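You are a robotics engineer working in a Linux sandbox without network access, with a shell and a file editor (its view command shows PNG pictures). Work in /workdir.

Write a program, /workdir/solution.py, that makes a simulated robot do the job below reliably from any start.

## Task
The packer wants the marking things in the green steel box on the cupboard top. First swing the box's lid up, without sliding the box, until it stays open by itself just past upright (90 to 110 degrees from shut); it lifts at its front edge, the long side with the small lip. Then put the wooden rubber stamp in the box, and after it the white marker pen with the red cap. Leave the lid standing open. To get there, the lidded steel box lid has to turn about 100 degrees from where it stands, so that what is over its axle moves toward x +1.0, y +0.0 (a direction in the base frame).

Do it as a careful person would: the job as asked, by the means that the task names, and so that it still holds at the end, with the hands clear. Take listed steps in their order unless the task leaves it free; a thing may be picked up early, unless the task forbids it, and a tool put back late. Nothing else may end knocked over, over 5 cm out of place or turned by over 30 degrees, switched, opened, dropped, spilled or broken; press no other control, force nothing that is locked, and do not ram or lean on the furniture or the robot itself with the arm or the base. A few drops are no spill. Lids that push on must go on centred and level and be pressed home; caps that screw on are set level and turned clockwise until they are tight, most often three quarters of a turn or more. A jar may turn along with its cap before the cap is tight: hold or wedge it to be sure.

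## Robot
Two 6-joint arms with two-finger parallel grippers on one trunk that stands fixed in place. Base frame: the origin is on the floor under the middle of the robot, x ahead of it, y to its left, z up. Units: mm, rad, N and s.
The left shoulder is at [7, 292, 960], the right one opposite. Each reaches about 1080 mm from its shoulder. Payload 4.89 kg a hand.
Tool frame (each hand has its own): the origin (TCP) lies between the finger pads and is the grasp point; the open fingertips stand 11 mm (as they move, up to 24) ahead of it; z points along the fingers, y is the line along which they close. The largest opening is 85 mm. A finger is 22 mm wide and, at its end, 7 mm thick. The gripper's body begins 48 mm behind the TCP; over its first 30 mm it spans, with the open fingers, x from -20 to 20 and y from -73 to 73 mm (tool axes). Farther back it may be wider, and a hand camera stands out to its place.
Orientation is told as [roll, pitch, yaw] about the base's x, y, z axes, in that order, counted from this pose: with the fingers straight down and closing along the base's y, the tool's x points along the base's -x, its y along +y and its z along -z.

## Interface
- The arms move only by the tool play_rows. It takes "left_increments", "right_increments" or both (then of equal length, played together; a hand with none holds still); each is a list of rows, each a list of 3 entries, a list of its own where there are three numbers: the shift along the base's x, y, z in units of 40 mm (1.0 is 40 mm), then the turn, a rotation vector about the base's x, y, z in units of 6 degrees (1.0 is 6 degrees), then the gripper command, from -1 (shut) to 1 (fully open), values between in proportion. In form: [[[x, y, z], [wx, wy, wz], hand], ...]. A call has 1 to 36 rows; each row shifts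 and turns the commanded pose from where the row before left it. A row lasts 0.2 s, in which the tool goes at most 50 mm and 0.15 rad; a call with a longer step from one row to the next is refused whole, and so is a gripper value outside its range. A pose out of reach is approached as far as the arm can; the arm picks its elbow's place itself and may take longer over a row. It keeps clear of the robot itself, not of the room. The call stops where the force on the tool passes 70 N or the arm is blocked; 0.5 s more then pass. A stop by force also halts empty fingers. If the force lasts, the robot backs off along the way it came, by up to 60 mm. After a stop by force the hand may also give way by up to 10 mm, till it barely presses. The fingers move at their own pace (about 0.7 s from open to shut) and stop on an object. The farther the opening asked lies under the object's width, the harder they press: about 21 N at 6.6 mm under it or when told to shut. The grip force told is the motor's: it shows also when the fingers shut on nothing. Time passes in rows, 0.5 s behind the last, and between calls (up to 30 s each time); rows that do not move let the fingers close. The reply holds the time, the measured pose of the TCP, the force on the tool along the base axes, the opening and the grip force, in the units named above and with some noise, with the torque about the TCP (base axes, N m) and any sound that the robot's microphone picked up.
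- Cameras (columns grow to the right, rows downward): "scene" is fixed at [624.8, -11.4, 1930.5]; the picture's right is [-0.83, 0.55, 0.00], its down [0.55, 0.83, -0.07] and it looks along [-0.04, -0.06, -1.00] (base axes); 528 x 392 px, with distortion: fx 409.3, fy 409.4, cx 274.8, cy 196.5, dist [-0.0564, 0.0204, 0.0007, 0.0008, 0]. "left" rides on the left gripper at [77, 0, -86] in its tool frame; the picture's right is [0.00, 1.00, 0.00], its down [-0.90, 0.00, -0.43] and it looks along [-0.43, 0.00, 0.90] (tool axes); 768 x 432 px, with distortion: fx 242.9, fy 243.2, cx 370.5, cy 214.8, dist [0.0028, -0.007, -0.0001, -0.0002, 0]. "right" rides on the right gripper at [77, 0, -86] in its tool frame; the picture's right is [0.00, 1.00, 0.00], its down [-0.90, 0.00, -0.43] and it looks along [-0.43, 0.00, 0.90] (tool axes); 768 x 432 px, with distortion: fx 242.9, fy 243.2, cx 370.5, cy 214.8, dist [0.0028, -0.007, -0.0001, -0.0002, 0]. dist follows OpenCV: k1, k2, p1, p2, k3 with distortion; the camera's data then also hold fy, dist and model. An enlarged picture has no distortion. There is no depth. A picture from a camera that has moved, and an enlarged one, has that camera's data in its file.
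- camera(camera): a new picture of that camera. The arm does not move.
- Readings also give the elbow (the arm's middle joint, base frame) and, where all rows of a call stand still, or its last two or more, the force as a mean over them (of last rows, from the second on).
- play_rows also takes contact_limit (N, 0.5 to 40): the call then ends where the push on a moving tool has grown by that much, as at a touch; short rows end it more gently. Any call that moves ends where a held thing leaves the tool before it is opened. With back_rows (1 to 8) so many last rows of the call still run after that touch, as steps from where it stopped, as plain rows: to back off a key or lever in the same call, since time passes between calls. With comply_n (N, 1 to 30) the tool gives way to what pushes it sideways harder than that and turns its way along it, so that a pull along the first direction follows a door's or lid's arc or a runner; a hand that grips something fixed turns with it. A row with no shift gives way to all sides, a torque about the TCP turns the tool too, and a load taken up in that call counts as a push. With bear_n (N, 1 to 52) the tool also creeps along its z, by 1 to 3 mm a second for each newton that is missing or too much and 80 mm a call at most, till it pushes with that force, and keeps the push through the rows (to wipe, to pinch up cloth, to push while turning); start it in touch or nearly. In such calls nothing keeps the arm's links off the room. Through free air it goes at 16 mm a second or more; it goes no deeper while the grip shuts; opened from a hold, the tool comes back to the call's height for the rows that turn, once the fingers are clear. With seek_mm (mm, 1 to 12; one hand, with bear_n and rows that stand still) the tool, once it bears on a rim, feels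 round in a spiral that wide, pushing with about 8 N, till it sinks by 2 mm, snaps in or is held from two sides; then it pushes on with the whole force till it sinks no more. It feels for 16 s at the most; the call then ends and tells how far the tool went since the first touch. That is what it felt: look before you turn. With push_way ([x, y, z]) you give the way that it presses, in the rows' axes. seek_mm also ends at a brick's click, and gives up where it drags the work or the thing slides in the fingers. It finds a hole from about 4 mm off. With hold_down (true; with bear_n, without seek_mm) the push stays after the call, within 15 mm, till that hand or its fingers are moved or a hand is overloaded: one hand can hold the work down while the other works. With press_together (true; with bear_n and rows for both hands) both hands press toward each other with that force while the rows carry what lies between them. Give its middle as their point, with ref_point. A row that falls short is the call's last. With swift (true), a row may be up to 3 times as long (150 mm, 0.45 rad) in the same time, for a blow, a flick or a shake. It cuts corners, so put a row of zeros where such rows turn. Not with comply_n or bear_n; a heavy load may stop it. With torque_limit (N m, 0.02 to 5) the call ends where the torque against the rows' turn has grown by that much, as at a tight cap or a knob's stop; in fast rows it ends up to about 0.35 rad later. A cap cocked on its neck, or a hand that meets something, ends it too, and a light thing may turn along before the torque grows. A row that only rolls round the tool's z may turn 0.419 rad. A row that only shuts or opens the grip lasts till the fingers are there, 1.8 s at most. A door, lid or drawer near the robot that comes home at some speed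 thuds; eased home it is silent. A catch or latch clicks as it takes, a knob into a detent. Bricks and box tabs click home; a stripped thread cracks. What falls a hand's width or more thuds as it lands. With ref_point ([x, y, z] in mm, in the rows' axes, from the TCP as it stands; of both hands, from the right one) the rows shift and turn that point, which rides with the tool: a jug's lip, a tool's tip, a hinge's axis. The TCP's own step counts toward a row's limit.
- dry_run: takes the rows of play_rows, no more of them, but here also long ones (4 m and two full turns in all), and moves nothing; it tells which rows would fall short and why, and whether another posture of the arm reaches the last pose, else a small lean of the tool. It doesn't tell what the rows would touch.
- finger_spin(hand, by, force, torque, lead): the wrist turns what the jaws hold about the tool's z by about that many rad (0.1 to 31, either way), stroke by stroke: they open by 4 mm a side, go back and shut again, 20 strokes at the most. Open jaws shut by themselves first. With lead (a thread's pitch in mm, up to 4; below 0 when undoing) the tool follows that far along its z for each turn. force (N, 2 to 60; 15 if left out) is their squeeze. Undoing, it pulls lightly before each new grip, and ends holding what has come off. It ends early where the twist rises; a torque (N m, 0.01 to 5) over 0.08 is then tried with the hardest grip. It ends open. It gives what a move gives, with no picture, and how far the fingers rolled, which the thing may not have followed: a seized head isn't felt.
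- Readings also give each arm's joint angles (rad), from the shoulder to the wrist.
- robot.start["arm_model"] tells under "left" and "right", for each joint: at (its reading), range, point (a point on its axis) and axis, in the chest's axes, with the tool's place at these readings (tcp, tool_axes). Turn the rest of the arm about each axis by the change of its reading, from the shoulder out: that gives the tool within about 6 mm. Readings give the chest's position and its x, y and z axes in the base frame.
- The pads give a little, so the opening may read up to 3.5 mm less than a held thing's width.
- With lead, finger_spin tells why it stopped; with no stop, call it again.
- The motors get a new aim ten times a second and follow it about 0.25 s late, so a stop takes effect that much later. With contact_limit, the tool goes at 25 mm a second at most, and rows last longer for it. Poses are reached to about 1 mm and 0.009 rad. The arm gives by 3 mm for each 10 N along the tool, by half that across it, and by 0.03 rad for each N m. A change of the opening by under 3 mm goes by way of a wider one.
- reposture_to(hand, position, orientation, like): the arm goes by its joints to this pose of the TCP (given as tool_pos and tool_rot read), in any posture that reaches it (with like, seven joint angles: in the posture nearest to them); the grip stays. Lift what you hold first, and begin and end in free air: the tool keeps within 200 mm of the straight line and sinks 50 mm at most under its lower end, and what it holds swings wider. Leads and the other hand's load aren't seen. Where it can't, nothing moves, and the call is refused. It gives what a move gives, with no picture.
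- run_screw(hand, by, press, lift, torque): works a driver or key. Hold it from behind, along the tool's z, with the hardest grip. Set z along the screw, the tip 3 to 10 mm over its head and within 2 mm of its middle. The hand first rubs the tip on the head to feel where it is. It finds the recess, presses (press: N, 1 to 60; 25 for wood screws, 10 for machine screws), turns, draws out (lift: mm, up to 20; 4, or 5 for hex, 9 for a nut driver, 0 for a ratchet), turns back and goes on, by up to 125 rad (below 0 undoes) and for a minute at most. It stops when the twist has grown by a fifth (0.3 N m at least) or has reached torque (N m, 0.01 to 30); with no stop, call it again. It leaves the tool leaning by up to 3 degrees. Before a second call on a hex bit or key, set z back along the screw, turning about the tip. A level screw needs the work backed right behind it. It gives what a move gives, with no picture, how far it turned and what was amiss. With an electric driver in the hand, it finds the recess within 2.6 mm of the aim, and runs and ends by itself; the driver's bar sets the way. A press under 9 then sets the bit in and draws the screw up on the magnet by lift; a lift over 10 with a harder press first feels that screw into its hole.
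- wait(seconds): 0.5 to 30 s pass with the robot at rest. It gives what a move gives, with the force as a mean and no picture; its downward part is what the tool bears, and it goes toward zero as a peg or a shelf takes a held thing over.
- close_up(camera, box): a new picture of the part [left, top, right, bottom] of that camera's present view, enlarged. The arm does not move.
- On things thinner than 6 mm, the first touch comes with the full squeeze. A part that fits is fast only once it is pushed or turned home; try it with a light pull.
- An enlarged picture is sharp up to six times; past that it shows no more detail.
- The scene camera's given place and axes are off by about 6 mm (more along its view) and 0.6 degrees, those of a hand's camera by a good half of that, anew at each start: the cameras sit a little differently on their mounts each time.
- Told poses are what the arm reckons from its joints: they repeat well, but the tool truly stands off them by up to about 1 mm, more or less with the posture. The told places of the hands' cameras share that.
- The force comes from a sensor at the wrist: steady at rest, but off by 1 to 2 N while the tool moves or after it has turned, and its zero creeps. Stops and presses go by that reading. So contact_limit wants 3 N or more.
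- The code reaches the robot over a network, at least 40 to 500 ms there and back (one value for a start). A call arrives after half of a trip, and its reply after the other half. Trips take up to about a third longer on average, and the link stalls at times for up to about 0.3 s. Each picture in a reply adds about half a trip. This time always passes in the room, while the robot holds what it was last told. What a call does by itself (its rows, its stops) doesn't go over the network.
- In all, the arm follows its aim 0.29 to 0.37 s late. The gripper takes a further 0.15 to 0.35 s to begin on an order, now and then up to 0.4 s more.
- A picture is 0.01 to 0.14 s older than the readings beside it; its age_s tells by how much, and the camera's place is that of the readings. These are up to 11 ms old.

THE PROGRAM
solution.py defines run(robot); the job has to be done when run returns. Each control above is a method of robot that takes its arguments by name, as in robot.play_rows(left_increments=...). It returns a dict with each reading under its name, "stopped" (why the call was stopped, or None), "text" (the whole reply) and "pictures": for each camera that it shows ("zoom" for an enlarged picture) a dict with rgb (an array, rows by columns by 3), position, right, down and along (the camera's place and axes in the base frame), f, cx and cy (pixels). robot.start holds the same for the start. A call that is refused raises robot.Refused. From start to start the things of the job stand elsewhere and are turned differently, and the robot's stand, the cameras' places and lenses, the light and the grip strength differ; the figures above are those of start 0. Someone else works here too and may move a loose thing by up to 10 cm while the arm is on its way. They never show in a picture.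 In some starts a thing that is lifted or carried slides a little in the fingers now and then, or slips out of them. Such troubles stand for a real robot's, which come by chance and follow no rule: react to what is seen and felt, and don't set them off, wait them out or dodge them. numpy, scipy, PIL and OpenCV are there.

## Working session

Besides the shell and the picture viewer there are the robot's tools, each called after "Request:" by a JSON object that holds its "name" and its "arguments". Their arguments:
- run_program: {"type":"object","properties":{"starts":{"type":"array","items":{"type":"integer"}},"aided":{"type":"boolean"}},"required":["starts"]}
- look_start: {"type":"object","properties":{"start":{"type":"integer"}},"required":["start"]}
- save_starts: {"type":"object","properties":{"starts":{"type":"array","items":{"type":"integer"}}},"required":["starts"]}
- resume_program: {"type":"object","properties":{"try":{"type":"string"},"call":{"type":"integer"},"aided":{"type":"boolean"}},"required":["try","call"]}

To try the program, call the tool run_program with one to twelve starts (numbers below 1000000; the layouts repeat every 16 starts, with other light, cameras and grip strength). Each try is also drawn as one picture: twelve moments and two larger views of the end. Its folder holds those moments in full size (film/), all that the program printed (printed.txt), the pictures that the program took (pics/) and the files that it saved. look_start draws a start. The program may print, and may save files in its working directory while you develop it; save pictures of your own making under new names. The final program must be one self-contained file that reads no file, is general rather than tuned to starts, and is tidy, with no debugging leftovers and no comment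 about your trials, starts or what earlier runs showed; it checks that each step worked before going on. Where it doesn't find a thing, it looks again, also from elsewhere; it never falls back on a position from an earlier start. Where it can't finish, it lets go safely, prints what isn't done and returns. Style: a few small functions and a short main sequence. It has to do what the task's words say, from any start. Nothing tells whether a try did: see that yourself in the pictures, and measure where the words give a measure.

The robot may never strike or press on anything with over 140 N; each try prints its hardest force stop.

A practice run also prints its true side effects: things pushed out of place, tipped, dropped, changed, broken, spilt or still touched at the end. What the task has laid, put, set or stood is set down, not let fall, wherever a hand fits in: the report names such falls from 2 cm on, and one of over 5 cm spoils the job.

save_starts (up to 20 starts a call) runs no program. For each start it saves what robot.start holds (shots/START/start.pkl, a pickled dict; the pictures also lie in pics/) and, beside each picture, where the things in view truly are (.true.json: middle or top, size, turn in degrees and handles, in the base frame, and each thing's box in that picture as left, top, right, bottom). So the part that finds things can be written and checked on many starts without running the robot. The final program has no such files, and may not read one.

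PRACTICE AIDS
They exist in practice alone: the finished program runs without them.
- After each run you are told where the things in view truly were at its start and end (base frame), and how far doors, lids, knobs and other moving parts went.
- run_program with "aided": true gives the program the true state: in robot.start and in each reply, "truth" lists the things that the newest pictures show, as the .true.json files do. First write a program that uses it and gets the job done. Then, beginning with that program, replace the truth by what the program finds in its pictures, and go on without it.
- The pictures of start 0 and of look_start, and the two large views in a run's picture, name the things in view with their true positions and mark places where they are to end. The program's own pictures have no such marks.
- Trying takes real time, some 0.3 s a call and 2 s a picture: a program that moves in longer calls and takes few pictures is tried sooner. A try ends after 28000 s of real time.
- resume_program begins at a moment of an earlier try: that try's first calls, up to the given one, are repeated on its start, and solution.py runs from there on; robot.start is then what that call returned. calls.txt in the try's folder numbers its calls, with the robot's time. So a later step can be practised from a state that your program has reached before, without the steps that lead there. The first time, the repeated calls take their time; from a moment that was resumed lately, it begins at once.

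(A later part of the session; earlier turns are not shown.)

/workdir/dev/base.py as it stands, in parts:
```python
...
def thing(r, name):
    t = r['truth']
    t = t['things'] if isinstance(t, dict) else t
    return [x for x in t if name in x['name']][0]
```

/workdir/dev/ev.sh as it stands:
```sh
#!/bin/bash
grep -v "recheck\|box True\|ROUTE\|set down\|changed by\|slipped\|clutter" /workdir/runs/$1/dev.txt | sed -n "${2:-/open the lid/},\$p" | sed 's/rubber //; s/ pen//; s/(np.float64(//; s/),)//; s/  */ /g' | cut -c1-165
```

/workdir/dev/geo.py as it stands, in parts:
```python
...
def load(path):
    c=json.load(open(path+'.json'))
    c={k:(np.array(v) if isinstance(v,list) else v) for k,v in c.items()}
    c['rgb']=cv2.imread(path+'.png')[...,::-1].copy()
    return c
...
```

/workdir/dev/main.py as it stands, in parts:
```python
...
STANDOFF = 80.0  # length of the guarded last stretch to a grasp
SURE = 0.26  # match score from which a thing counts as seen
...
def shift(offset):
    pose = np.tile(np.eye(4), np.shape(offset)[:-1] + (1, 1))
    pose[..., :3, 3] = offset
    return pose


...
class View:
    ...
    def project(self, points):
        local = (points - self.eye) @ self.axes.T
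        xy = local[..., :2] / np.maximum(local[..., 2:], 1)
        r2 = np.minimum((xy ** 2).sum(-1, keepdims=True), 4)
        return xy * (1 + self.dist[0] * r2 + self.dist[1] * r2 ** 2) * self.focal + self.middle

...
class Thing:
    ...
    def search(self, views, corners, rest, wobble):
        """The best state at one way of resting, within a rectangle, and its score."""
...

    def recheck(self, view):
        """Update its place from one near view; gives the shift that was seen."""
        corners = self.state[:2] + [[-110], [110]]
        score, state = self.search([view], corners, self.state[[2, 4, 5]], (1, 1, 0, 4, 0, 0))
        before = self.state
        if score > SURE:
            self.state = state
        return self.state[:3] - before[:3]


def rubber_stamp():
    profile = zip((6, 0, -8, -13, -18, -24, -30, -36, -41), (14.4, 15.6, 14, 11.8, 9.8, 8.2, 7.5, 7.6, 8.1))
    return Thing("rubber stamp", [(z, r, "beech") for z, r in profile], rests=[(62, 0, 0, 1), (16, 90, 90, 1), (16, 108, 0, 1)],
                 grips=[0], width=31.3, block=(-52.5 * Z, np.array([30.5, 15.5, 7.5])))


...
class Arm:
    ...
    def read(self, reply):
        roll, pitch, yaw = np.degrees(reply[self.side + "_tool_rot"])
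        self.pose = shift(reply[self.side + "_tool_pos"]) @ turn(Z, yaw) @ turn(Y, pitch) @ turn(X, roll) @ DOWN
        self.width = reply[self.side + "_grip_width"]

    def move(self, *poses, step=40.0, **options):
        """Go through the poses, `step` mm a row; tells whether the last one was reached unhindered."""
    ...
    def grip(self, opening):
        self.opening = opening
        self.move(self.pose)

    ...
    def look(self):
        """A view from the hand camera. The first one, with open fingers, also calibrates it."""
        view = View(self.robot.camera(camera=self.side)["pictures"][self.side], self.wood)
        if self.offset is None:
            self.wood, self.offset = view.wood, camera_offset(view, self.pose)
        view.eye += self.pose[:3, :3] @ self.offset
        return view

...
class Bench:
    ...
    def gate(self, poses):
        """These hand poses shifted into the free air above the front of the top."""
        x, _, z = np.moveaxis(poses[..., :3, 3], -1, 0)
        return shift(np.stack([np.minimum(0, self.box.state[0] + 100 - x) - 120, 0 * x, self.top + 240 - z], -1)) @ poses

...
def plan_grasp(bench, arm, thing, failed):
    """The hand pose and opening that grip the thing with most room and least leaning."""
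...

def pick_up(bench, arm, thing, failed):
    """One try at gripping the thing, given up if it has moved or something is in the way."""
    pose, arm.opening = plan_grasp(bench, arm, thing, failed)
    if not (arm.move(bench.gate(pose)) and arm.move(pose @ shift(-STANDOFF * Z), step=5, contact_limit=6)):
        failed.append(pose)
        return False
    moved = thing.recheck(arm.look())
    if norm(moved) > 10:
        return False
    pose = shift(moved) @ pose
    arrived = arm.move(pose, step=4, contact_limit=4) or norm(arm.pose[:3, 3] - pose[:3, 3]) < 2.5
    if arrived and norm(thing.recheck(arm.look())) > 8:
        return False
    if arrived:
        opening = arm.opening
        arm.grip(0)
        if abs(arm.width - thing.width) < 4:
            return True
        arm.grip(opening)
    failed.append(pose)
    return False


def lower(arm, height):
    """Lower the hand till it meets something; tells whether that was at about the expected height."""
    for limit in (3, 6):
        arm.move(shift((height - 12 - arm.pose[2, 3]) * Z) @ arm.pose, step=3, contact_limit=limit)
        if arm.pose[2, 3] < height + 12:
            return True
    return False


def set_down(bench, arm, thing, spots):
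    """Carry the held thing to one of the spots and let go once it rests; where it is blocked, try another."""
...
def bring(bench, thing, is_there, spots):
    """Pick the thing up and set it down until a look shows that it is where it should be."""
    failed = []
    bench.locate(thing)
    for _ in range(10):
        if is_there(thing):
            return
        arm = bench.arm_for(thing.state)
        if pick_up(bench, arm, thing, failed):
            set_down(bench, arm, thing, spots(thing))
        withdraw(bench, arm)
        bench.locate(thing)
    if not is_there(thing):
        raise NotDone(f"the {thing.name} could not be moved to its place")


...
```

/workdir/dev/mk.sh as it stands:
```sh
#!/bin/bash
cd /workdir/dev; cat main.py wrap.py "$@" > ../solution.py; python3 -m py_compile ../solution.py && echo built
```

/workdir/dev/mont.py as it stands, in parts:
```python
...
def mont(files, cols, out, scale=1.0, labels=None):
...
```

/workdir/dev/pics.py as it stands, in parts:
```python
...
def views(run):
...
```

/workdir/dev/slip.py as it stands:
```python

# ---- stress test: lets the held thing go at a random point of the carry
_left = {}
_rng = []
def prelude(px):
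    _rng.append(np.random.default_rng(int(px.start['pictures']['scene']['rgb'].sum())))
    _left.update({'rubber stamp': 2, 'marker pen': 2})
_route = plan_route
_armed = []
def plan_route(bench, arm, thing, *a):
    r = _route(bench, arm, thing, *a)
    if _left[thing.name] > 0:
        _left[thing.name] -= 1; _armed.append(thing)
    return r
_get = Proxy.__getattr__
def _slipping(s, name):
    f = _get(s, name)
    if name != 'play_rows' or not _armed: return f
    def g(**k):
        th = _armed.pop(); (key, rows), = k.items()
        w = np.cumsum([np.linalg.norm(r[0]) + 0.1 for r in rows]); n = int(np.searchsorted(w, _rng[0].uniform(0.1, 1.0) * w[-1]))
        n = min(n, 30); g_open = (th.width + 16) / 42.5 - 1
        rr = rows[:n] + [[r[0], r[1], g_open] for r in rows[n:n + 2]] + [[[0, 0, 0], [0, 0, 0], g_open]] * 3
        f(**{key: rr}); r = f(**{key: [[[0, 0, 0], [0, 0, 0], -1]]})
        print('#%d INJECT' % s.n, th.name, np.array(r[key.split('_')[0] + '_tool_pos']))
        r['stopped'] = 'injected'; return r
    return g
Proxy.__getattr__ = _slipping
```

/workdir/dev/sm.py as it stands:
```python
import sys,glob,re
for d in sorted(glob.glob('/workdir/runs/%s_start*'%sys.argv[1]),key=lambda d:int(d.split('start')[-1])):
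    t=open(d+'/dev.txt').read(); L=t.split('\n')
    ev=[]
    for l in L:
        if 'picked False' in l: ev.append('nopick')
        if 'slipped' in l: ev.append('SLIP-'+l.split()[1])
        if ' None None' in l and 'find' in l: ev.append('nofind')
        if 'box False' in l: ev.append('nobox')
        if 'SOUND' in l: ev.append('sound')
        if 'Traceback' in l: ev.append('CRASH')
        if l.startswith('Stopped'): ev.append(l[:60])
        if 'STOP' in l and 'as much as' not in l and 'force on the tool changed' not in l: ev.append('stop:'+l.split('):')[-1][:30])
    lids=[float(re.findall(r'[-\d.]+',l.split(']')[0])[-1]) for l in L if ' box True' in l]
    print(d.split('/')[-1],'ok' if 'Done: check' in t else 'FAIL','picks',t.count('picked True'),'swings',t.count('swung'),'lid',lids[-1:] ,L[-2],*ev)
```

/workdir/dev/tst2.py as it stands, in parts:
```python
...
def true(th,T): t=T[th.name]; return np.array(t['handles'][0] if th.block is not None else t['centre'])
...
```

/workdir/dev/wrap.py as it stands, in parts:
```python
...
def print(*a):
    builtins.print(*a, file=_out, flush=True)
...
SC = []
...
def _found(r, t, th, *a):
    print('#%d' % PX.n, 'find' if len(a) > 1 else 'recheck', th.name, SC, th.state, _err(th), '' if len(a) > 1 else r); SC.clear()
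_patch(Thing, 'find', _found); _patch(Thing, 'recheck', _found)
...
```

```bash
cd /workdir/dev; cp main.py main_v1.py; python3 - <<'EOF'
s=open('main.py').read()
old=s[s.index("    def recheck(self, view):"):s.index("def rubber_stamp():")]
new='''    def recheck(self, view):
        """Its state as one near view shows it; the known state if it does not show."""
        corners = self.state[:2] + [[-110], [110]]
        score, state = self.search([view], corners, self.state[[2, 4, 5]], (1, 1, 0, 4, 0, 0))
        return state if score > SURE else self.state


'''
s=s.replace(old,new)
old=s[s.index("def pick_up("):s.index("def lower(")]
new='''def pick_up(bench, arm, thing, pose):
    """One try at gripping the thing, given up if it has moved or something is in the way."""
    if not (arm.move(bench.gate(pose)) and arm.move(pose @ shift(-STANDOFF * Z), step=5, contact_limit=6)):
        return False
    planned, thing.state = thing.state, thing.recheck(arm.look())
    correction = (thing.state - planned)[:3]
    if norm(correction) > 10:
        return False
    pose = shift(correction) @ pose
    arrived = arm.move(pose, step=4, contact_limit=4) or norm(arm.pose[:3, 3] - pose[:3, 3]) < 2.5
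    if not arrived or norm((thing.recheck(arm.look()) - thing.state)[:3]) > 25:
        return False
    opening = arm.opening
    arm.grip(0)
    held = abs(arm.width - thing.width) < 4
    if not held:
        arm.grip(opening)
    return held


'''
s=s.replace(old,new)
s=s.replace('''        if pick_up(bench, arm, thing, failed):
            set_down(bench, arm, thing, spots(thing))
''','''        pose, arm.opening = plan_grasp(bench, arm, thing, failed)
        if pick_up(bench, arm, thing, pose):
            set_down(bench, arm, thing, spots(thing))
        else:
            failed.append(pose)
''')
open('main.py','w').write(s)
w=open('wrap.py').read()
w=w.replace("'' if len(a) > 1 else r); SC.clear()","'' if len(a) > 1 else r - th.state); SC.clear()")
open('wrap.py','w').write(w)
EOF
./mk.sh slip.py
```

```text
built
```

Request:
{"name": "run_program", "arguments": {"starts": [54], "aided": true}}

```text
start 54: the program ran to its end; ended at 565 s after 308 calls; force stops 0; side effects: none; picture: runs/021_start54/film.png
truly, at the start (base frame, mm): lidded steel box lid middle [798.0, 0.0, 926.0], turned to -0.0 degrees (shut 0.0, open 105.0); rubber stamp middle [936.0, -45.0, 889.0], turned -114.0 degrees; marker pen middle [800.0, 240.0, 859.0], turned -180.0 degrees
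truly, at the end (base frame, mm): lidded steel box lid middle [922.0, 4.0, 984.0], turned to 105.0 degrees (shut 0.0, open 105.0); rubber stamp middle [926.0, 12.0, 872.0], turned 140.0 degrees; cash box top [792.0, 1.0, 854.0], turned -89.0 degrees; marker pen middle [800.0, 240.0, 859.0], turned -180.0 degrees
truly, parts that move: lidded steel box lid turns from 0 (shut) to 105 (open) degrees: -0 at the start, -0 to 105 on the way, 105 at the end; kitchen scale tare button slides from 0 (shut) to 2 (open) mm: -0 at the start, -0 to -0 on the way, -0 at the end; right packing cupboard door turns from 0 (shut) to 108 (open) degrees: 0 at the start, 0 to 0 on the way, 0 at the end; left packing cupboard door turns from 0 (shut) to 108 (open) degrees: 0 at the start, 0 to 0 on the way, 0 at the end; spray bottle trigger turns from 0 (shut) to 20 (open) degrees: -0 at the start, -0 to -0 on the way, -0 at the end
```

```bash
cd /workdir/dev; ./ev.sh 021_start54 1
```

```text
#16 find stamp [0.34, 0.21, 0.2] [ 937.9 -46.6 910.2 -115.4 0. 0. ] err [ 1.9 -1.6 -0.8] true [936. -45. 911.] tilt 0 yaw -114.0 
#16 find marker [0.62, 0.31, 0.58] [ 741.4 237.6 857.2 -184.3 90. 0. ] err [-0.3 -6.8 -1.8] true [800. 240. 859.] tilt 0 yaw -180.0 
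Done: find the box
#20 find stamp [0.23, 0.1, 0.12] None None 
#34 find stamp [0.33, 0.16, 0.24] [936.8 -47.5 910.2 64.2 0. 0. ] err [ 0.8 -2.5 -0.8] true [936. -45. 911.] tilt 0 yaw -114.0 
#34 GRASP right [934. -47.5 918.1] hd -0 lean 20 open 65.3 0.4s
#40 picked True width 30.8 [933.2 -48. 918.8] hd -0 lean 20
#40 PLACE [ 837.1 -211.1 917.8] hd -0 lean 20 0.5s
 #41 STOP right stopped in row 14 (right hand): the held thing left the tool; the commanded [ 901.7 -102.7 1017.1] F [0.6, 0.4, -0.2] w 0.0
#42 INJECT stamp [ 901.7 -101.7 1017.6]
#49 find stamp [0.08, 0.1, 0.1] None None 
#63 find stamp [0.18, 0.17, 0.22] None None 
#77 find stamp [0.17, 0.17, 0.19] None None 
#91 find stamp [0.17, 0.17, 0.21] None None 
#105 find stamp [0.16, 0.18, 0.28] [706.5 71.9 864.2 -93.2 108. 0. ] err [-203.5 46.9 -1.8] true [910. 25. 866.] tilt 108 yaw 140.0 
#119 swung [ 925.4 -17.2 1081.3] hd 90 lean 45
Done: open the lid
#130 find stamp [0.08, 0.17, 0.17] None None 
#143 find stamp [0.19, 0.18, 0.23] None None 
#157 find stamp [0.16, 0.18, 0.2] None None 
#171 find stamp [0.19, 0.2, 0.27] [705.3 47.7 866.6 -95.8 108. 0. ] err [-204.7 22.7 0.6] true [910. 25. 866.] tilt 108 yaw 140.0 
#172 GRASP left [705.3 47.7 875.1] hd 84 lean 0 open 65.3 0.1s
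#176 picked False width 65.2 [703.7 46.6 954.3] hd 84 lean 0
#182 find stamp [0.09, 0.18, 0.17] None None 
#195 find stamp [0.19, 0.18, 0.23] None None 
#209 find stamp [0.14, 0.17, 0.19] None None 
#223 find stamp [0.2, 0.2, 0.22] None None 
#237 find stamp [0.2, 0.19, 0.27] [708.3 81.1 866.6 -90.1 108. 0. ] err [-201.7 56.1 0.6] true [910. 25. 866.] tilt 108 yaw 140.0 
#238 GRASP left [708.3 81.1 875.1] hd -90 lean 0 open 65.3 0.1s
#246 picked False width 65.2 [711.4 81.7 877.7] hd -89 lean 3
#252 find stamp [0.09, 0.17, 0.15] None None 
#265 find stamp [0.14, 0.18, 0.14] None None 
#279 find stamp [0.12, 0.13, 0.14] None None 
#293 find stamp [0.14, 0.16, 0.16] None None 
#307 find stamp [0.16, 0.18, 0.21] None None 
Stopped, as the stamp was not found. Not done: put the stamp in the box; put the marker in the box; check the result
END {'stamp': ([926.0, 12.0, 872.0], 108), 'marker': ([800.0, 240.0, 859.0], 0)}
calls 308 clock 564.7
```

View /workdir/runs/021_start54/film.png

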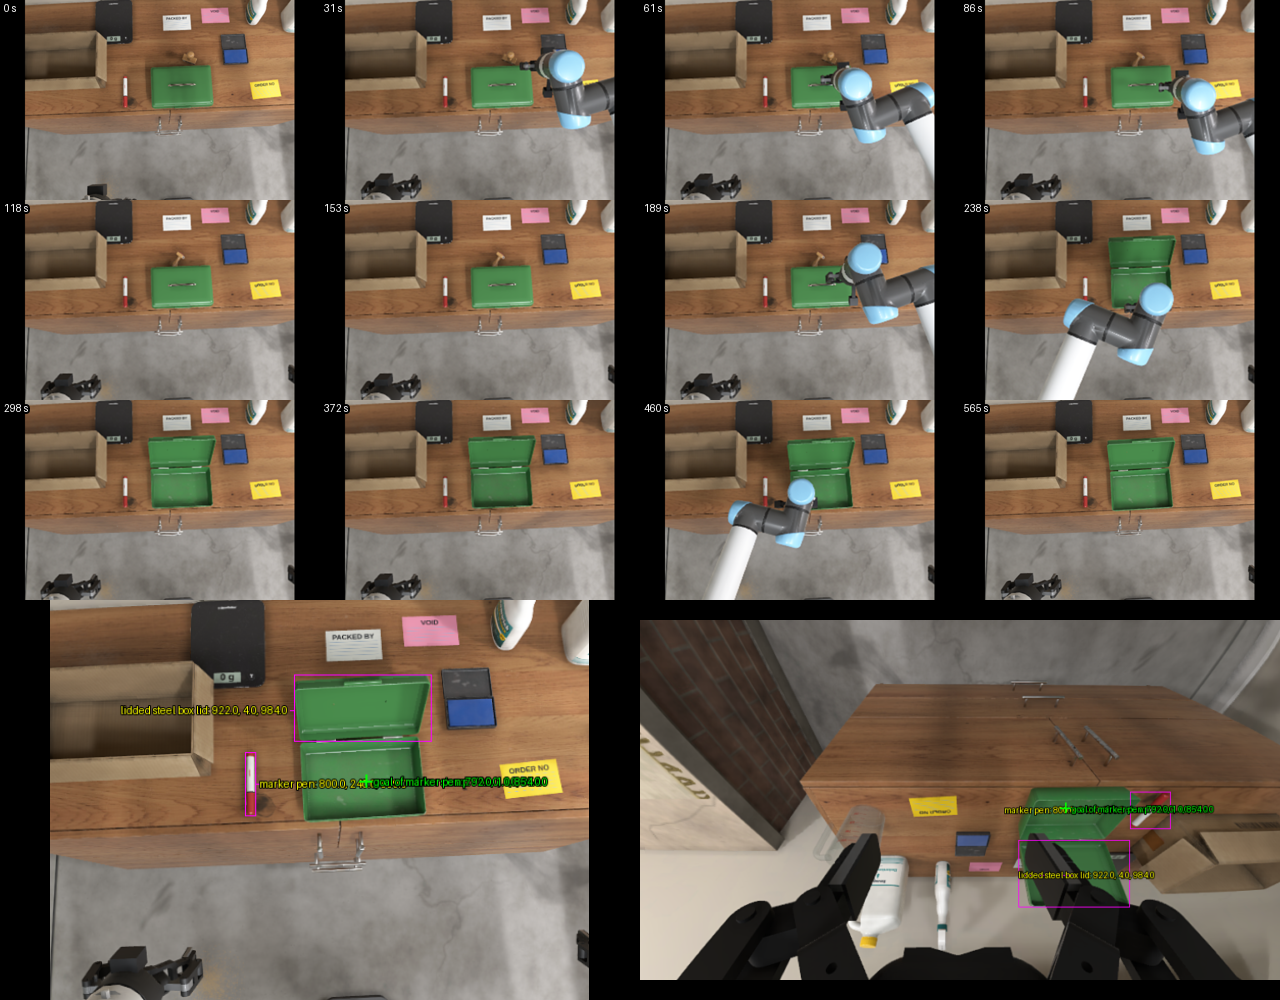

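```bash
cd /workdir/dev; cat pics.py mont.py st.py | head -120; ls ../runs/021_start54/pics | head -50; for s in $(seq 0 15); do python3 - <<EOF
import json,glob
f=glob.glob('/workdir/shots/$s/pics/*scene.true.json')[0]
T=json.load(open(f)); T=T if isinstance(T,list) else T.get('things',T)
d={t['name']:t for t in T}
c=json.load(open(f.replace('.true','')))
p=d['lidded steel box lid']['pivot']; s=d['rubber stamp']['centre']
print($s,'box',p[0]-86,p[1],'stamp rel',round(s[0]-p[0]+86),round(s[1]-p[1]),'scene cam',[round(v) for v in c['position']], round(c['f']))
EOF
done
```

```text
import json, cv2, numpy as np
def pic(f):
    j=json.load(open(f.replace('.png','.json'))); j['rgb']=cv2.imread(f)[...,::-1].copy(); return j
import glob, main
def tool_of(p):
    a=np.radians(25.5); M=np.array([[0,1,0],[-np.cos(a),0,-np.sin(a)],[-np.sin(a),0,np.cos(a)]]).T
    R=np.array([p['right'],p['down'],p['along']]).T@M.T
    T=np.eye(4); T[:3,:3]=R; T[:3,3]=np.array(p['position'])-R@[77,0,-86]; return T
def views(run):
    out={}; cal={}
    for f in sorted(glob.glob('/workdir/runs/%s/pics/*.png'%run)):
        n,side=f.split('/')[-1][:-4].split('_')
        if side=='scene' or n=='000': continue
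        p=pic(f); T=tool_of(p)
        v=main.View(p,cal[side][0] if side in cal else None)
        if side not in cal: cal[side]=(v.wood,main.camera_offset(v,T))
        v.eye+=T[:3,:3]@cal[side][1]; v.bgr=p['rgb'][...,::-1].copy(); v.name=n+side[0]; v.tool=T; out[int(n)]=v
    return out
def drawbox(v,box):
    im=v.bgr.copy(); body,lid=box.poses()
    o=v.unobstructed(v.green_outline()).astype(int); im[o[:,1],o[:,0]]=(255,0,255)
    for part in (main.apply(body,box.BODY),main.apply(lid,box.LID),main.apply(lid,box.LIP)):
        h=cv2.convexHull((v.project(part)*16).astype(np.int32)); cv2.polylines(im,[h],True,(0,255,255),1,cv2.LINE_AA,4)
    return im
import sys, cv2, numpy as np
def mont(files, cols, out, scale=1.0, labels=None):
    ims=[cv2.imread(f) if isinstance(f,str) else f for f in files]
    ims=[cv2.resize(i,None,fx=scale,fy=scale,interpolation=cv2.INTER_CUBIC if scale>1 else cv2.INTER_AREA) for i in ims]
    h=max(i.shape[0] for i in ims); w=max(i.shape[1] for i in ims)
    rows=(len(ims)+cols-1)//cols
    M=np.zeros((rows*h,cols*w,3),np.uint8)
    for k,i in enumerate(ims):
        r,c=divmod(k,cols)
        i=i.copy()
        if labels: cv2.putText(i,str(labels[k]),(5,20),0,0.7,(0,255,255),2)
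        M[r*h:r*h+i.shape[0],c*w:c*w+i.shape[1]]=i
    cv2.imwrite(out,M)
import sys,re,numpy as np
R={}
for l in sys.stdin:
    m=re.match(r'(\d+) (\w+) +(\S+) (\d) (\d+) scores (.*) err \[(.*)\] tilt (\S+)',l)
    if not m or m[8]=="None": print(l.strip()); continue
    k=(m[2],m[3] if m[3]!='survey2' else 'survey'); sc=list(map(float,m[6].split())); e=list(map(float,m[7].split()))
    if 'BAD' in l: print(l.strip())
    if np.linalg.norm(e)<20: R.setdefault(k,[]).append([max(sc)]+e+[float(m[8])])
for k,r in R.items():
    r=np.array(r); print(k,len(r),'score min/med',r[:,0].min(),np.median(r[:,0]).round(2),'mean',r[:,1:].mean(0).round(1),'sd',r[:,1:].std(0).round(1))
000_left.json
000_left.png
000_right.json
000_right.png
000_scene.json
000_scene.png
003_scene.json
003_scene.png
005_left.json
005_left.png
008_left.json
008_left.png
010_left.json
010_left.png
014_right.json
014_right.png
016_right.json
016_right.png
018_right.json
018_right.png
021_right.json
021_right.png
023_right.json
023_right.png
027_left.json
027_left.png
029_left.json
029_left.png
032_left.json
032_left.png
036_right.json
036_right.png
038_right.json
038_right.png
040_right.json
040_right.png
045_right.json
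045_right.png
048_right.json
048_right.png
058_right.json
058_right.png
060_right.json
060_right.png
064_left.json
064_left.png
066_left.json
066_left.png
069_left.json
069_left.png
0 box 800.0 -50.0 stamp rel 53 -277 scene cam [625, -11, 1930] 409
1 box 800.0 0.0 stamp rel -36 -188 scene cam [428, 106, 1866] 513
2 box 800.0 -50.0 stamp rel 65 -279 scene cam [538, -149, 1947] 513
3 box 850.0 50.0 stamp rel -24 -203 scene cam [574, 169, 1902] 483
4 box 850.0 -50.0 stamp rel -30 -231 scene cam [622, -396, 1857] 474
5 box 750.0 50.0 stamp rel 52 -205 scene cam [558, 114, 1900] 468
6 box 800.0 0.0 stamp rel 136 -45 scene cam [518, 123, 1907] 513
7 box 850.0 0.0 stamp rel 99 -431 scene cam [503, 127, 1920] 455
8 box 800.0 -50.0 stamp rel 157 -372 scene cam [574, 40, 1959] 422
9 box 800.0 0.0 stamp rel 37 -178 scene cam [405, 186, 1853] 513
10 box 750.0 -50.0 stamp rel -36 -209 scene cam [530, 22, 1886] 513
11 box 800.0 0.0 stamp rel 34 -274 scene cam [784, -60, 1904] 406
12 box 800.0 0.0 stamp rel 143 -392 scene cam [481, -285, 2297] 513
13 box 750.0 0.0 stamp rel 195 -142 scene cam [478, 12, 1846] 420
14 box 750.0 0.0 stamp rel 81 -377 scene cam [436, -125, 2304] 513
15 box 750.0 -50.0 stamp rel 72 -369 scene cam [302, -77, 1885] 513
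```

```bash
cd /workdir/dev; export OMP_NUM_THREADS=1 OPENBLAS_NUM_THREADS=1; python3 - <<'EOF'
import pics, mont, cv2, numpy as np, main
V=pics.views('021_start54')
ims=[];lab=[]
for n,v in V.items():
    if 55<=n<=125:
        im=v.bgr.copy()
        for p,c in (([910,25,866],(0,255,255)),([706.5,71.9,864],(255,0,255))):
            u=v.project(np.array(p,float)); cv2.circle(im,tuple(np.int32(u)),22,c,1)
        ims.append(im); lab.append('%s %s'%(v.name,v.eye.round()))
print(len(ims))
mont.mont(ims[:2]+ims[8:10]+ims[-6:-2],2,'m0.png',0.9,lab[:2]+lab[8:10]+lab[-6:-2])
EOF
```

```text
25
```

View /workdir/dev/m0.png

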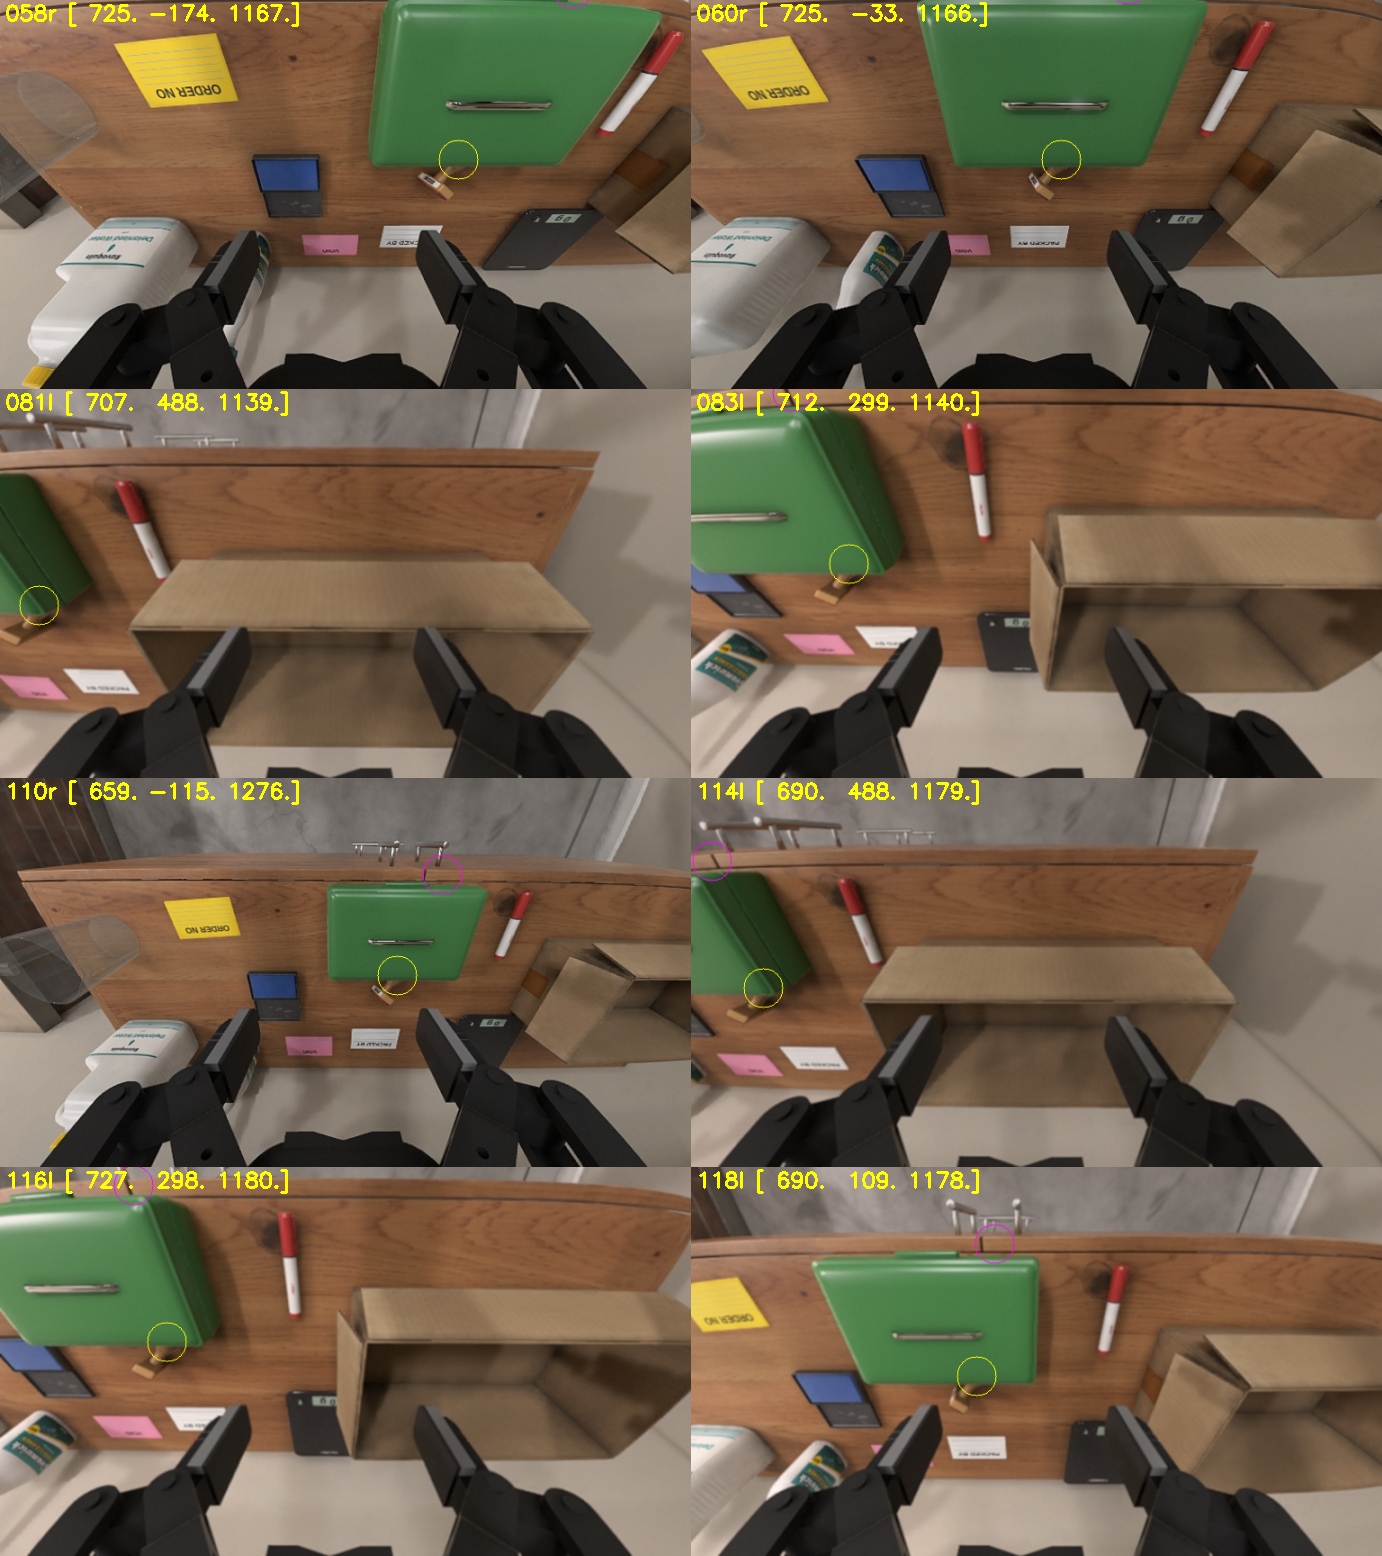

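Request:
{"name": "run_program", "arguments": {"starts": [56,57,58,59,60,61,62,63,64,65,66,67], "aided": true}}

```text
start 56: the program ran to its end; ended at 216 s after 102 calls; force stops 0; side effects: marker was dropped, not set down; rubber stamp was let fall 4 cm into its place; marker pen was let fall 5 cm into its place; picture: runs/022_start56/film.png
truly, at the start (base frame, mm): lidded steel box lid middle [798.0, -50.0, 926.0], turned to -0.0 degrees (shut 0.0, open 105.0); rubber stamp middle [957.0, -422.0, 889.0], turned -20.0 degrees; marker pen middle [800.0, 190.0, 859.0], turned 180.0 degrees
truly, at the end (base frame, mm): lidded steel box lid middle [930.0, -50.0, 984.0], turned to 105.0 degrees (shut 0.0, open 105.0); rubber stamp middle [789.0, -114.0, 870.0], turned -45.0 degrees; cash box top [800.0, -50.0, 854.0], turned -90.0 degrees; marker pen middle [807.0, 27.0, 864.0], turned -157.0 degrees
truly, parts that move: lidded steel box lid turns from 0 (shut) to 105 (open) degrees: -0 at the start, -0 to 105 on the way, 105 at the end; kitchen scale tare button slides from 0 (shut) to 2 (open) mm: -0 at the start, -0 to -0 on the way, -0 at the end; right packing cupboard door turns from 0 (shut) to 108 (open) degrees: 0 at the start, 0 to 0 on the way, 0 at the end; left packing cupboard door turns from 0 (shut) to 108 (open) degrees: 0 at the start, 0 to 0 on the way, 0 at the end

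start 57: the program ran to its end; ended at 227 s after 103 calls; force stops 0; side effects: stamp was dropped, not set down; rubber stamp was let fall 9 cm into its place; marker pen was let fall 4 cm into its place; picture: runs/022_start57/film.png
truly, at the start (base frame, mm): lidded steel box lid middle [798.0, 0.0, 926.0], turned to -0.0 degrees (shut 0.0, open 105.0); rubber stamp middle [837.0, -178.0, 889.0], turned 159.0 degrees; marker pen middle [800.0, 240.0, 859.0], turned 180.0 degrees
truly, at the end (base frame, mm): lidded steel box lid middle [930.0, 0.0, 984.0], turned to 105.0 degrees (shut 0.0, open 105.0); rubber stamp middle [814.0, -11.0, 870.0], turned -147.0 degrees; cash box top [800.0, 0.0, 854.0], turned -90.0 degrees; marker pen middle [778.0, 51.0, 863.0], turned -127.0 degrees
truly, parts that move: lidded steel box lid turns from 0 (shut) to 105 (open) degrees: -0 at the start, -0 to 105 on the way, 105 at the end; kitchen scale tare button slides from 0 (shut) to 2 (open) mm: -0 at the start, -0 to -0 on the way, -0 at the end; spray bottle trigger turns from 0 (shut) to 20 (open) degrees: -0 at the start, -0 to -0 on the way, -0 at the end; right packing cupboard door turns from 0 (shut) to 108 (open) degrees: 0 at the start, 0 to 0 on the way, 0 at the end; left packing cupboard door turns from 0 (shut) to 108 (open) degrees: 0 at the start, 0 to 0 on the way, 0 at the end

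start 58: the program ran to its end; ended at 277 s after 116 calls; force stops 0; side effects: rubber stamp was let fall 2 cm into its place; marker pen was let fall 4 cm into its place; picture: runs/022_start58/film.png
truly, at the start (base frame, mm): lidded steel box lid middle [748.0, -50.0, 926.0], turned to -0.0 degrees (shut 0.0, open 105.0); rubber stamp middle [714.0, -259.0, 889.0], turned 167.0 degrees; marker pen middle [750.0, 190.0, 859.0], turned -180.0 degrees
truly, at the end (base frame, mm): lidded steel box lid middle [880.0, -50.0, 984.0], turned to 105.0 degrees (shut 0.0, open 105.0); rubber stamp middle [742.0, -141.0, 893.0], turned 165.0 degrees; cash box top [750.0, -50.0, 854.0], turned -90.0 degrees; marker pen middle [751.0, -2.0, 863.0], turned -139.0 degrees; order card middle [738.0, -420.0, 851.0], turned -86.0 degrees
truly, parts that move: lidded steel box lid turns from 0 (shut) to 105 (open) degrees: -0 at the start, -0 to 105 on the way, 105 at the end; kitchen scale tare button slides from 0 (shut) to 2 (open) mm: -0 at the start, -0 to -0 on the way, -0 at the end; right packing cupboard door turns from 0 (shut) to 108 (open) degrees: 0 at the start, 0 to 0 on the way, 0 at the end; left packing cupboard door turns from 0 (shut) to 108 (open) degrees: 0 at the start, 0 to 0 on the way, 0 at the end

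start 59: the program ran to its end; ended at 227 s after 103 calls; force stops 0; side effects: stamp was dropped, not set down; marker was dropped, not set down; rubber stamp was let fall 6 cm into its place; marker pen was let fall 7 cm into its place; picture: runs/022_start59/film.png
truly, at the start (base frame, mm): lidded steel box lid middle [798.0, 0.0, 926.0], turned to -0.0 degrees (shut 0.0, open 105.0); rubber stamp middle [834.0, -274.0, 889.0], turned -153.0 degrees; marker pen middle [800.0, 240.0, 859.0], turned 180.0 degrees
truly, at the end (base frame, mm): lidded steel box lid middle [930.0, 0.0, 984.0], turned to 105.0 degrees (shut 0.0, open 105.0); rubber stamp middle [822.0, -86.0, 893.0], turned -153.0 degrees; cash box top [800.0, 0.0, 854.0], turned -90.0 degrees; marker pen middle [807.0, 51.0, 864.0], turned -158.0 degrees
truly, parts that move: lidded steel box lid turns from 0 (shut) to 105 (open) degrees: -0 at the start, -0 to 105 on the way, 105 at the end; kitchen scale tare button slides from 0 (shut) to 2 (open) mm: -0 at the start, -0 to -0 on the way, -0 at the end; right packing cupboard door turns from 0 (shut) to 108 (open) degrees: 0 at the start, 0 to 0 on the way, 0 at the end; left packing cupboard door turns from 0 (shut) to 108 (open) degrees: 0 at the start, 0 to 0 on the way, 0 at the end; spray bottle trigger turns from 0 (shut) to 20 (open) degrees: -0 at the start, -0 to -0 on the way, -0 at the end

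start 60: the program ran to its end; ended at 300 s after 132 calls; force stops 0; side effects: stamp was dropped, not set down; rubber stamp was let fall 5 cm into its place; picture: runs/022_start60/film.png
truly, at the start (base frame, mm): lidded steel box lid middle [798.0, 0.0, 926.0], turned to -0.0 degrees (shut 0.0, open 105.0); rubber stamp middle [943.0, -392.0, 889.0], turned -174.0 degrees; marker pen middle [800.0, 240.0, 859.0], turned 180.0 degrees
truly, at the end (base frame, mm): lidded steel box lid middle [930.0, 0.0, 984.0], turned to 105.0 degrees (shut 0.0, open 105.0); rubber stamp middle [835.0, -88.0, 893.0], turned 175.0 degrees; cash box top [800.0, 0.0, 854.0], turned -90.0 degrees; marker pen middle [802.0, 41.0, 863.0], turned -136.0 degrees
truly, parts that move: lidded steel box lid turns from 0 (shut) to 105 (open) degrees: -0 at the start, -0 to 105 on the way, 105 at the end; kitchen scale tare button slides from 0 (shut) to 2 (open) mm: -0 at the start, -0 to -0 on the way, -0 at the end; right packing cupboard door turns from 0 (shut) to 108 (open) degrees: 0 at the start, 0 to 0 on the way, 0 at the end; spray bottle trigger turns from 0 (shut) to 20 (open) degrees: -0 at the start, -0 to -0 on the way, -0 at the end; left packing cupboard door turns from 0 (shut) to 108 (open) degrees: 0 at the start, 0 to 0 on the way, 0 at the end

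start 61: the program ran to its end; ended at 298 s after 141 calls; force stops 0; side effects: marker pen was let fall 3 cm into its place; picture: runs/022_start61/film.png
truly, at the start (base frame, mm): lidded steel box lid middle [748.0, 0.0, 926.0], turned to -0.0 degrees (shut 0.0, open 105.0); rubber stamp middle [945.0, -142.0, 889.0], turned -5.0 degrees; marker pen middle [750.0, 240.0, 859.0], turned 180.0 degrees
truly, at the end (base frame, mm): lidded steel box lid middle [880.0, 0.0, 984.0], turned to 105.0 degrees (shut 0.0, open 105.0); rubber stamp middle [769.0, -72.0, 893.0], turned 1.0 degrees; cash box top [750.0, 0.0, 854.0], turned -90.0 degrees; marker pen middle [752.0, 53.0, 863.0], turned -135.0 degrees; order card middle [738.0, -370.0, 851.0], turned -86.0 degrees
truly, parts that move: lidded steel box lid turns from 0 (shut) to 105 (open) degrees: -0 at the start, -0 to 105 on the way, 105 at the end; kitchen scale tare button slides from 0 (shut) to 2 (open) mm: -0 at the start, -0 to -0 on the way, -0 at the end; spray bottle trigger turns from 0 (shut) to 20 (open) degrees: -0 at the start, -0 to -0 on the way, -0 at the end; right packing cupboard door turns from 0 (shut) to 108 (open) degrees: 0 at the start, 0 to 0 on the way, 0 at the end; left packing cupboard door turns from 0 (shut) to 108 (open) degrees: 0 at the start, 0 to 0 on the way, 0 at the end

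start 62: the program ran to its end; ended at 378 s after 148 calls; force stops 0; side effects: none; picture: runs/022_start62/film.png
truly, at the start (base frame, mm): lidded steel box lid middle [748.0, 0.0, 926.0], turned to -0.0 degrees (shut 0.0, open 105.0); rubber stamp middle [831.0, -377.0, 889.0], turned -51.0 degrees; marker pen middle [750.0, 240.0, 859.0], turned 180.0 degrees
truly, at the end (base frame, mm): lidded steel box lid middle [879.0, -3.0, 984.0], turned to 105.0 degrees (shut 0.0, open 105.0); rubber stamp middle [810.0, -154.0, 866.0], turned -61.0 degrees; cash box top [749.0, -2.0, 854.0], turned -90.0 degrees; marker pen middle [750.0, 240.0, 859.0], turned 180.0 degrees; order card middle [738.0, -370.0, 851.0], turned -86.0 degrees
truly, parts that move: lidded steel box lid turns from 0 (shut) to 105 (open) degrees: -0 at the start, -0 to 105 on the way, 105 at the end; kitchen scale tare button slides from 0 (shut) to 2 (open) mm: -0 at the start, -0 to -0 on the way, -0 at the end; right packing cupboard door turns from 0 (shut) to 108 (open) degrees: 0 at the start, 0 to 0 on the way, 0 at the end; spray bottle trigger turns from 0 (shut) to 20 (open) degrees: -0 at the start, -0 to -0 on the way, -0 at the end

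start 63: the program ran to its end; ended at 247 s after 117 calls; force stops 0; side effects: marker was dropped, not set down; marker pen was let fall 6 cm into its place; picture: runs/022_start63/film.png
truly, at the start (base frame, mm): lidded steel box lid middle [748.0, -50.0, 926.0], turned to -0.0 degrees (shut 0.0, open 105.0); rubber stamp middle [822.0, -419.0, 889.0], turned 147.0 degrees; marker pen middle [750.0, 190.0, 859.0], turned -180.0 degrees
truly, at the end (base frame, mm): lidded steel box lid middle [880.0, -55.0, 984.0], turned to 105.0 degrees (shut 0.0, open 105.0); rubber stamp middle [749.0, -116.0, 870.0], turned -180.0 degrees; cash box top [750.0, -56.0, 854.0], turned -90.0 degrees; marker pen middle [749.0, 12.0, 863.0], turned -137.0 degrees; order card middle [738.0, -420.0, 851.0], turned -86.0 degrees
truly, parts that move: lidded steel box lid turns from 0 (shut) to 105 (open) degrees: -0 at the start, -0 to 105 on the way, 105 at the end; kitchen scale tare button slides from 0 (shut) to 2 (open) mm: -0 at the start, -0 to -0 on the way, -0 at the end; right packing cupboard door turns from 0 (shut) to 108 (open) degrees: 0 at the start, 0 to 0 on the way, 0 at the end; spray bottle trigger turns from 0 (shut) to 20 (open) degrees: -0 at the start, -0 to -0 on the way, -0 at the end; left packing cupboard door turns from 0 (shut) to 108 (open) degrees: 0 at the start, 0 to 0 on the way, 0 at the end

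start 64: the program ran to its end; ended at 282 s after 118 calls; force stops 0; side effects: stamp was dropped, not set down; rubber stamp was let fall 8 cm into its place; picture: runs/022_start64/film.png
truly, at the start (base frame, mm): lidded steel box lid middle [798.0, -50.0, 926.0], turned to -0.0 degrees (shut 0.0, open 105.0); rubber stamp middle [853.0, -327.0, 889.0], turned -103.0 degrees; marker pen middle [800.0, 190.0, 859.0], turned -180.0 degrees
truly, at the end (base frame, mm): lidded steel box lid middle [930.0, -50.0, 984.0], turned to 105.0 degrees (shut 0.0, open 105.0); rubber stamp middle [847.0, -78.0, 876.0], turned 72.0 degrees; cash box top [800.0, -50.0, 854.0], turned -90.0 degrees; marker pen middle [800.0, -8.0, 862.0], turned -132.0 degrees
truly, parts that move: lidded steel box lid turns from 0 (shut) to 105 (open) degrees: -0 at the start, -0 to 105 on the way, 105 at the end; kitchen scale tare button slides from 0 (shut) to 2 (open) mm: -0 at the start, -0 to -0 on the way, -0 at the end; right packing cupboard door turns from 0 (shut) to 108 (open) degrees: 0 at the start, 0 to 0 on the way, 0 at the end; left packing cupboard door turns from 0 (shut) to 108 (open) degrees: 0 at the start, 0 to 0 on the way, 0 at the end

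start 65: the program ran to its end; ended at 314 s after 135 calls; force stops 0; side effects: marker pen was let fall 5 cm into its place; picture: runs/022_start65/film.png
truly, at the start (base frame, mm): lidded steel box lid middle [798.0, 0.0, 926.0], turned to -0.0 degrees (shut 0.0, open 105.0); rubber stamp middle [764.0, -188.0, 889.0], turned -176.0 degrees; marker pen middle [800.0, 240.0, 859.0], turned -180.0 degrees
truly, at the end (base frame, mm): lidded steel box lid middle [930.0, 0.0, 984.0], turned to 105.0 degrees (shut 0.0, open 105.0); rubber stamp middle [794.0, -53.0, 870.0], turned -167.0 degrees; cash box top [800.0, 0.0, 854.0], turned -90.0 degrees; marker pen middle [803.0, 32.0, 864.0], turned 176.0 degrees
truly, parts that move: lidded steel box lid turns from 0 (shut) to 105 (open) degrees: -0 at the start, -0 to 105 on the way, 105 at the end; kitchen scale tare button slides from 0 (shut) to 2 (open) mm: -0 at the start, -0 to -0 on the way, -0 at the end; right packing cupboard door turns from 0 (shut) to 108 (open) degrees: 0 at the start, 0 to 0 on the way, 0 at the end; spray bottle trigger turns from 0 (shut) to 20 (open) degrees: -0 at the start, -0 to -0 on the way, -0 at the end; left packing cupboard door turns from 0 (shut) to 108 (open) degrees: 0 at the start, 0 to 0 on the way, 0 at the end

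start 66: the program ran to its end; ended at 178 s after 85 calls; force stops 0; side effects: stamp was dropped, not set down; marker was dropped, not set down; rubber stamp was let fall 7 cm into its place; marker pen was let fall 7 cm into its place; picture: runs/022_start66/film.png
truly, at the start (base frame, mm): lidded steel box lid middle [798.0, -50.0, 926.0], turned to -0.0 degrees (shut 0.0, open 105.0); rubber stamp middle [865.0, -329.0, 889.0], turned -92.0 degrees; marker pen middle [800.0, 190.0, 859.0], turned 180.0 degrees
truly, at the end (base frame, mm): lidded steel box lid middle [930.0, -50.0, 984.0], turned to 105.0 degrees (shut 0.0, open 105.0); rubber stamp middle [805.0, -77.0, 876.0], turned 92.0 degrees; cash box top [800.0, -50.0, 854.0], turned -90.0 degrees; marker pen middle [805.0, 48.0, 863.0], turned 178.0 degrees
truly, parts that move: lidded steel box lid turns from 0 (shut) to 105 (open) degrees: -0 at the start, -0 to 105 on the way, 105 at the end; kitchen scale tare button slides from 0 (shut) to 2 (open) mm: -0 at the start, -0 to -0 on the way, -0 at the end; right packing cupboard door turns from 0 (shut) to 108 (open) degrees: 0 at the start, 0 to 0 on the way, 0 at the end; left packing cupboard door turns from 0 (shut) to 108 (open) degrees: 0 at the start, 0 to 0 on the way, 0 at the end

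start 67: the program ran to its end; ended at 327 s after 145 calls; force stops 0; side effects: marker was dropped, not set down; marker pen was let fall 5 cm into its place; picture: runs/022_start67/film.png
truly, at the start (base frame, mm): lidded steel box lid middle [848.0, 50.0, 926.0], turned to -0.0 degrees (shut 0.0, open 105.0); rubber stamp middle [826.0, -153.0, 889.0], turned -157.0 degrees; marker pen middle [850.0, 290.0, 859.0], turned 180.0 degrees
truly, at the end (base frame, mm): lidded steel box lid middle [984.0, 48.0, 984.0], turned to 105.0 degrees (shut 0.0, open 105.0); rubber stamp middle [823.0, -30.0, 893.0], turned -11.0 degrees; cash box top [854.0, 51.0, 854.0], turned -92.0 degrees; marker pen middle [854.0, 99.0, 864.0], turned -155.0 degrees
truly, parts that move: lidded steel box lid turns from 0 (shut) to 105 (open) degrees: -0 at the start, -0 to 105 on the way, 105 at the end; kitchen scale tare button slides from 0 (shut) to 2 (open) mm: -0 at the start, -0 to -0 on the way, -0 at the end; right packing cupboard door turns from 0 (shut) to 108 (open) degrees: 0 at the start, 0 to 0 on the way, 0 at the end; spray bottle trigger turns from 0 (shut) to 20 (open) degrees: -0 at the start, -0 to -0 on the way, -0 at the end; left packing cupboard door turns from 0 (shut) to 108 (open) degrees: 0 at the start, 0 to 0 on the way, 0 at the end
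```

```bash
cd /workdir/dev; python3 sm.py 022; grep -l "slipped" ../runs/0*/dev.txt | while read f; do grep -q INJECT $f || (echo $f; grep -h "slipped\|left the tool" $f | cut -c1-170); done
```

```text
022_start56 ok picks 3 swings 1 lid [105.4] calls 102 clock 215.9 SLIP-rubber SLIP-rubber SLIP-marker
022_start57 ok picks 2 swings 1 lid [105.7] calls 103 clock 226.5 SLIP-rubber nopick SLIP-marker
022_start58 ok picks 4 swings 1 lid [105.7] calls 116 clock 276.6 SLIP-rubber SLIP-rubber SLIP-marker SLIP-marker
022_start59 ok picks 3 swings 1 lid [104.7] calls 103 clock 227.3 SLIP-rubber SLIP-marker SLIP-marker
022_start60 ok picks 5 swings 1 lid [105.1] calls 132 clock 300.3 SLIP-rubber SLIP-rubber SLIP-marker SLIP-marker
022_start61 ok picks 5 swings 1 lid [105.3] calls 141 clock 298.1 stop: the held thing left the tool; SLIP-rubber SLIP-rubber SLIP-marker
022_start62 FAIL picks 1 swings 1 lid [104.1] calls 148 clock 377.9 SLIP-rubber nopick nopick nopick nopick nopick nopick nopick nopick nopick Stopped, as the rubber stamp could not be moved to its place
022_start63 ok picks 4 swings 1 lid [104.9] calls 117 clock 246.7 SLIP-rubber SLIP-rubber SLIP-marker
022_start64 ok picks 4 swings 1 lid [104.3] calls 118 clock 281.7 SLIP-rubber SLIP-marker SLIP-marker
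022_start65 ok picks 5 swings 1 lid [104.6] calls 135 clock 314.1 SLIP-rubber SLIP-rubber SLIP-marker SLIP-marker
022_start66 ok picks 2 swings 1 lid [103.8] calls 85 clock 177.8 SLIP-rubber SLIP-marker
022_start67 ok picks 5 swings 1 lid [104.1] calls 145 clock 326.6 SLIP-rubber SLIP-rubber SLIP-marker nopick SLIP-marker
../runs/019_start40/dev.txt
   #66 STOP left stopped in row 10 (left hand): the held thing left the tool; the commanded  [797.5 188.  907. ] F [-0.3, -0.9, -1.1] w 0.0
The marker pen slipped from the fingers; looking for it.
../runs/019_start51/dev.txt
   #88 STOP left stopped in row 9 (left hand): the held thing left the tool; the commanded p [823.7 319.4 907.3] F [0.0, -1.0, 0.8] w 0.0
The marker pen slipped from the fingers; looking for it.
```

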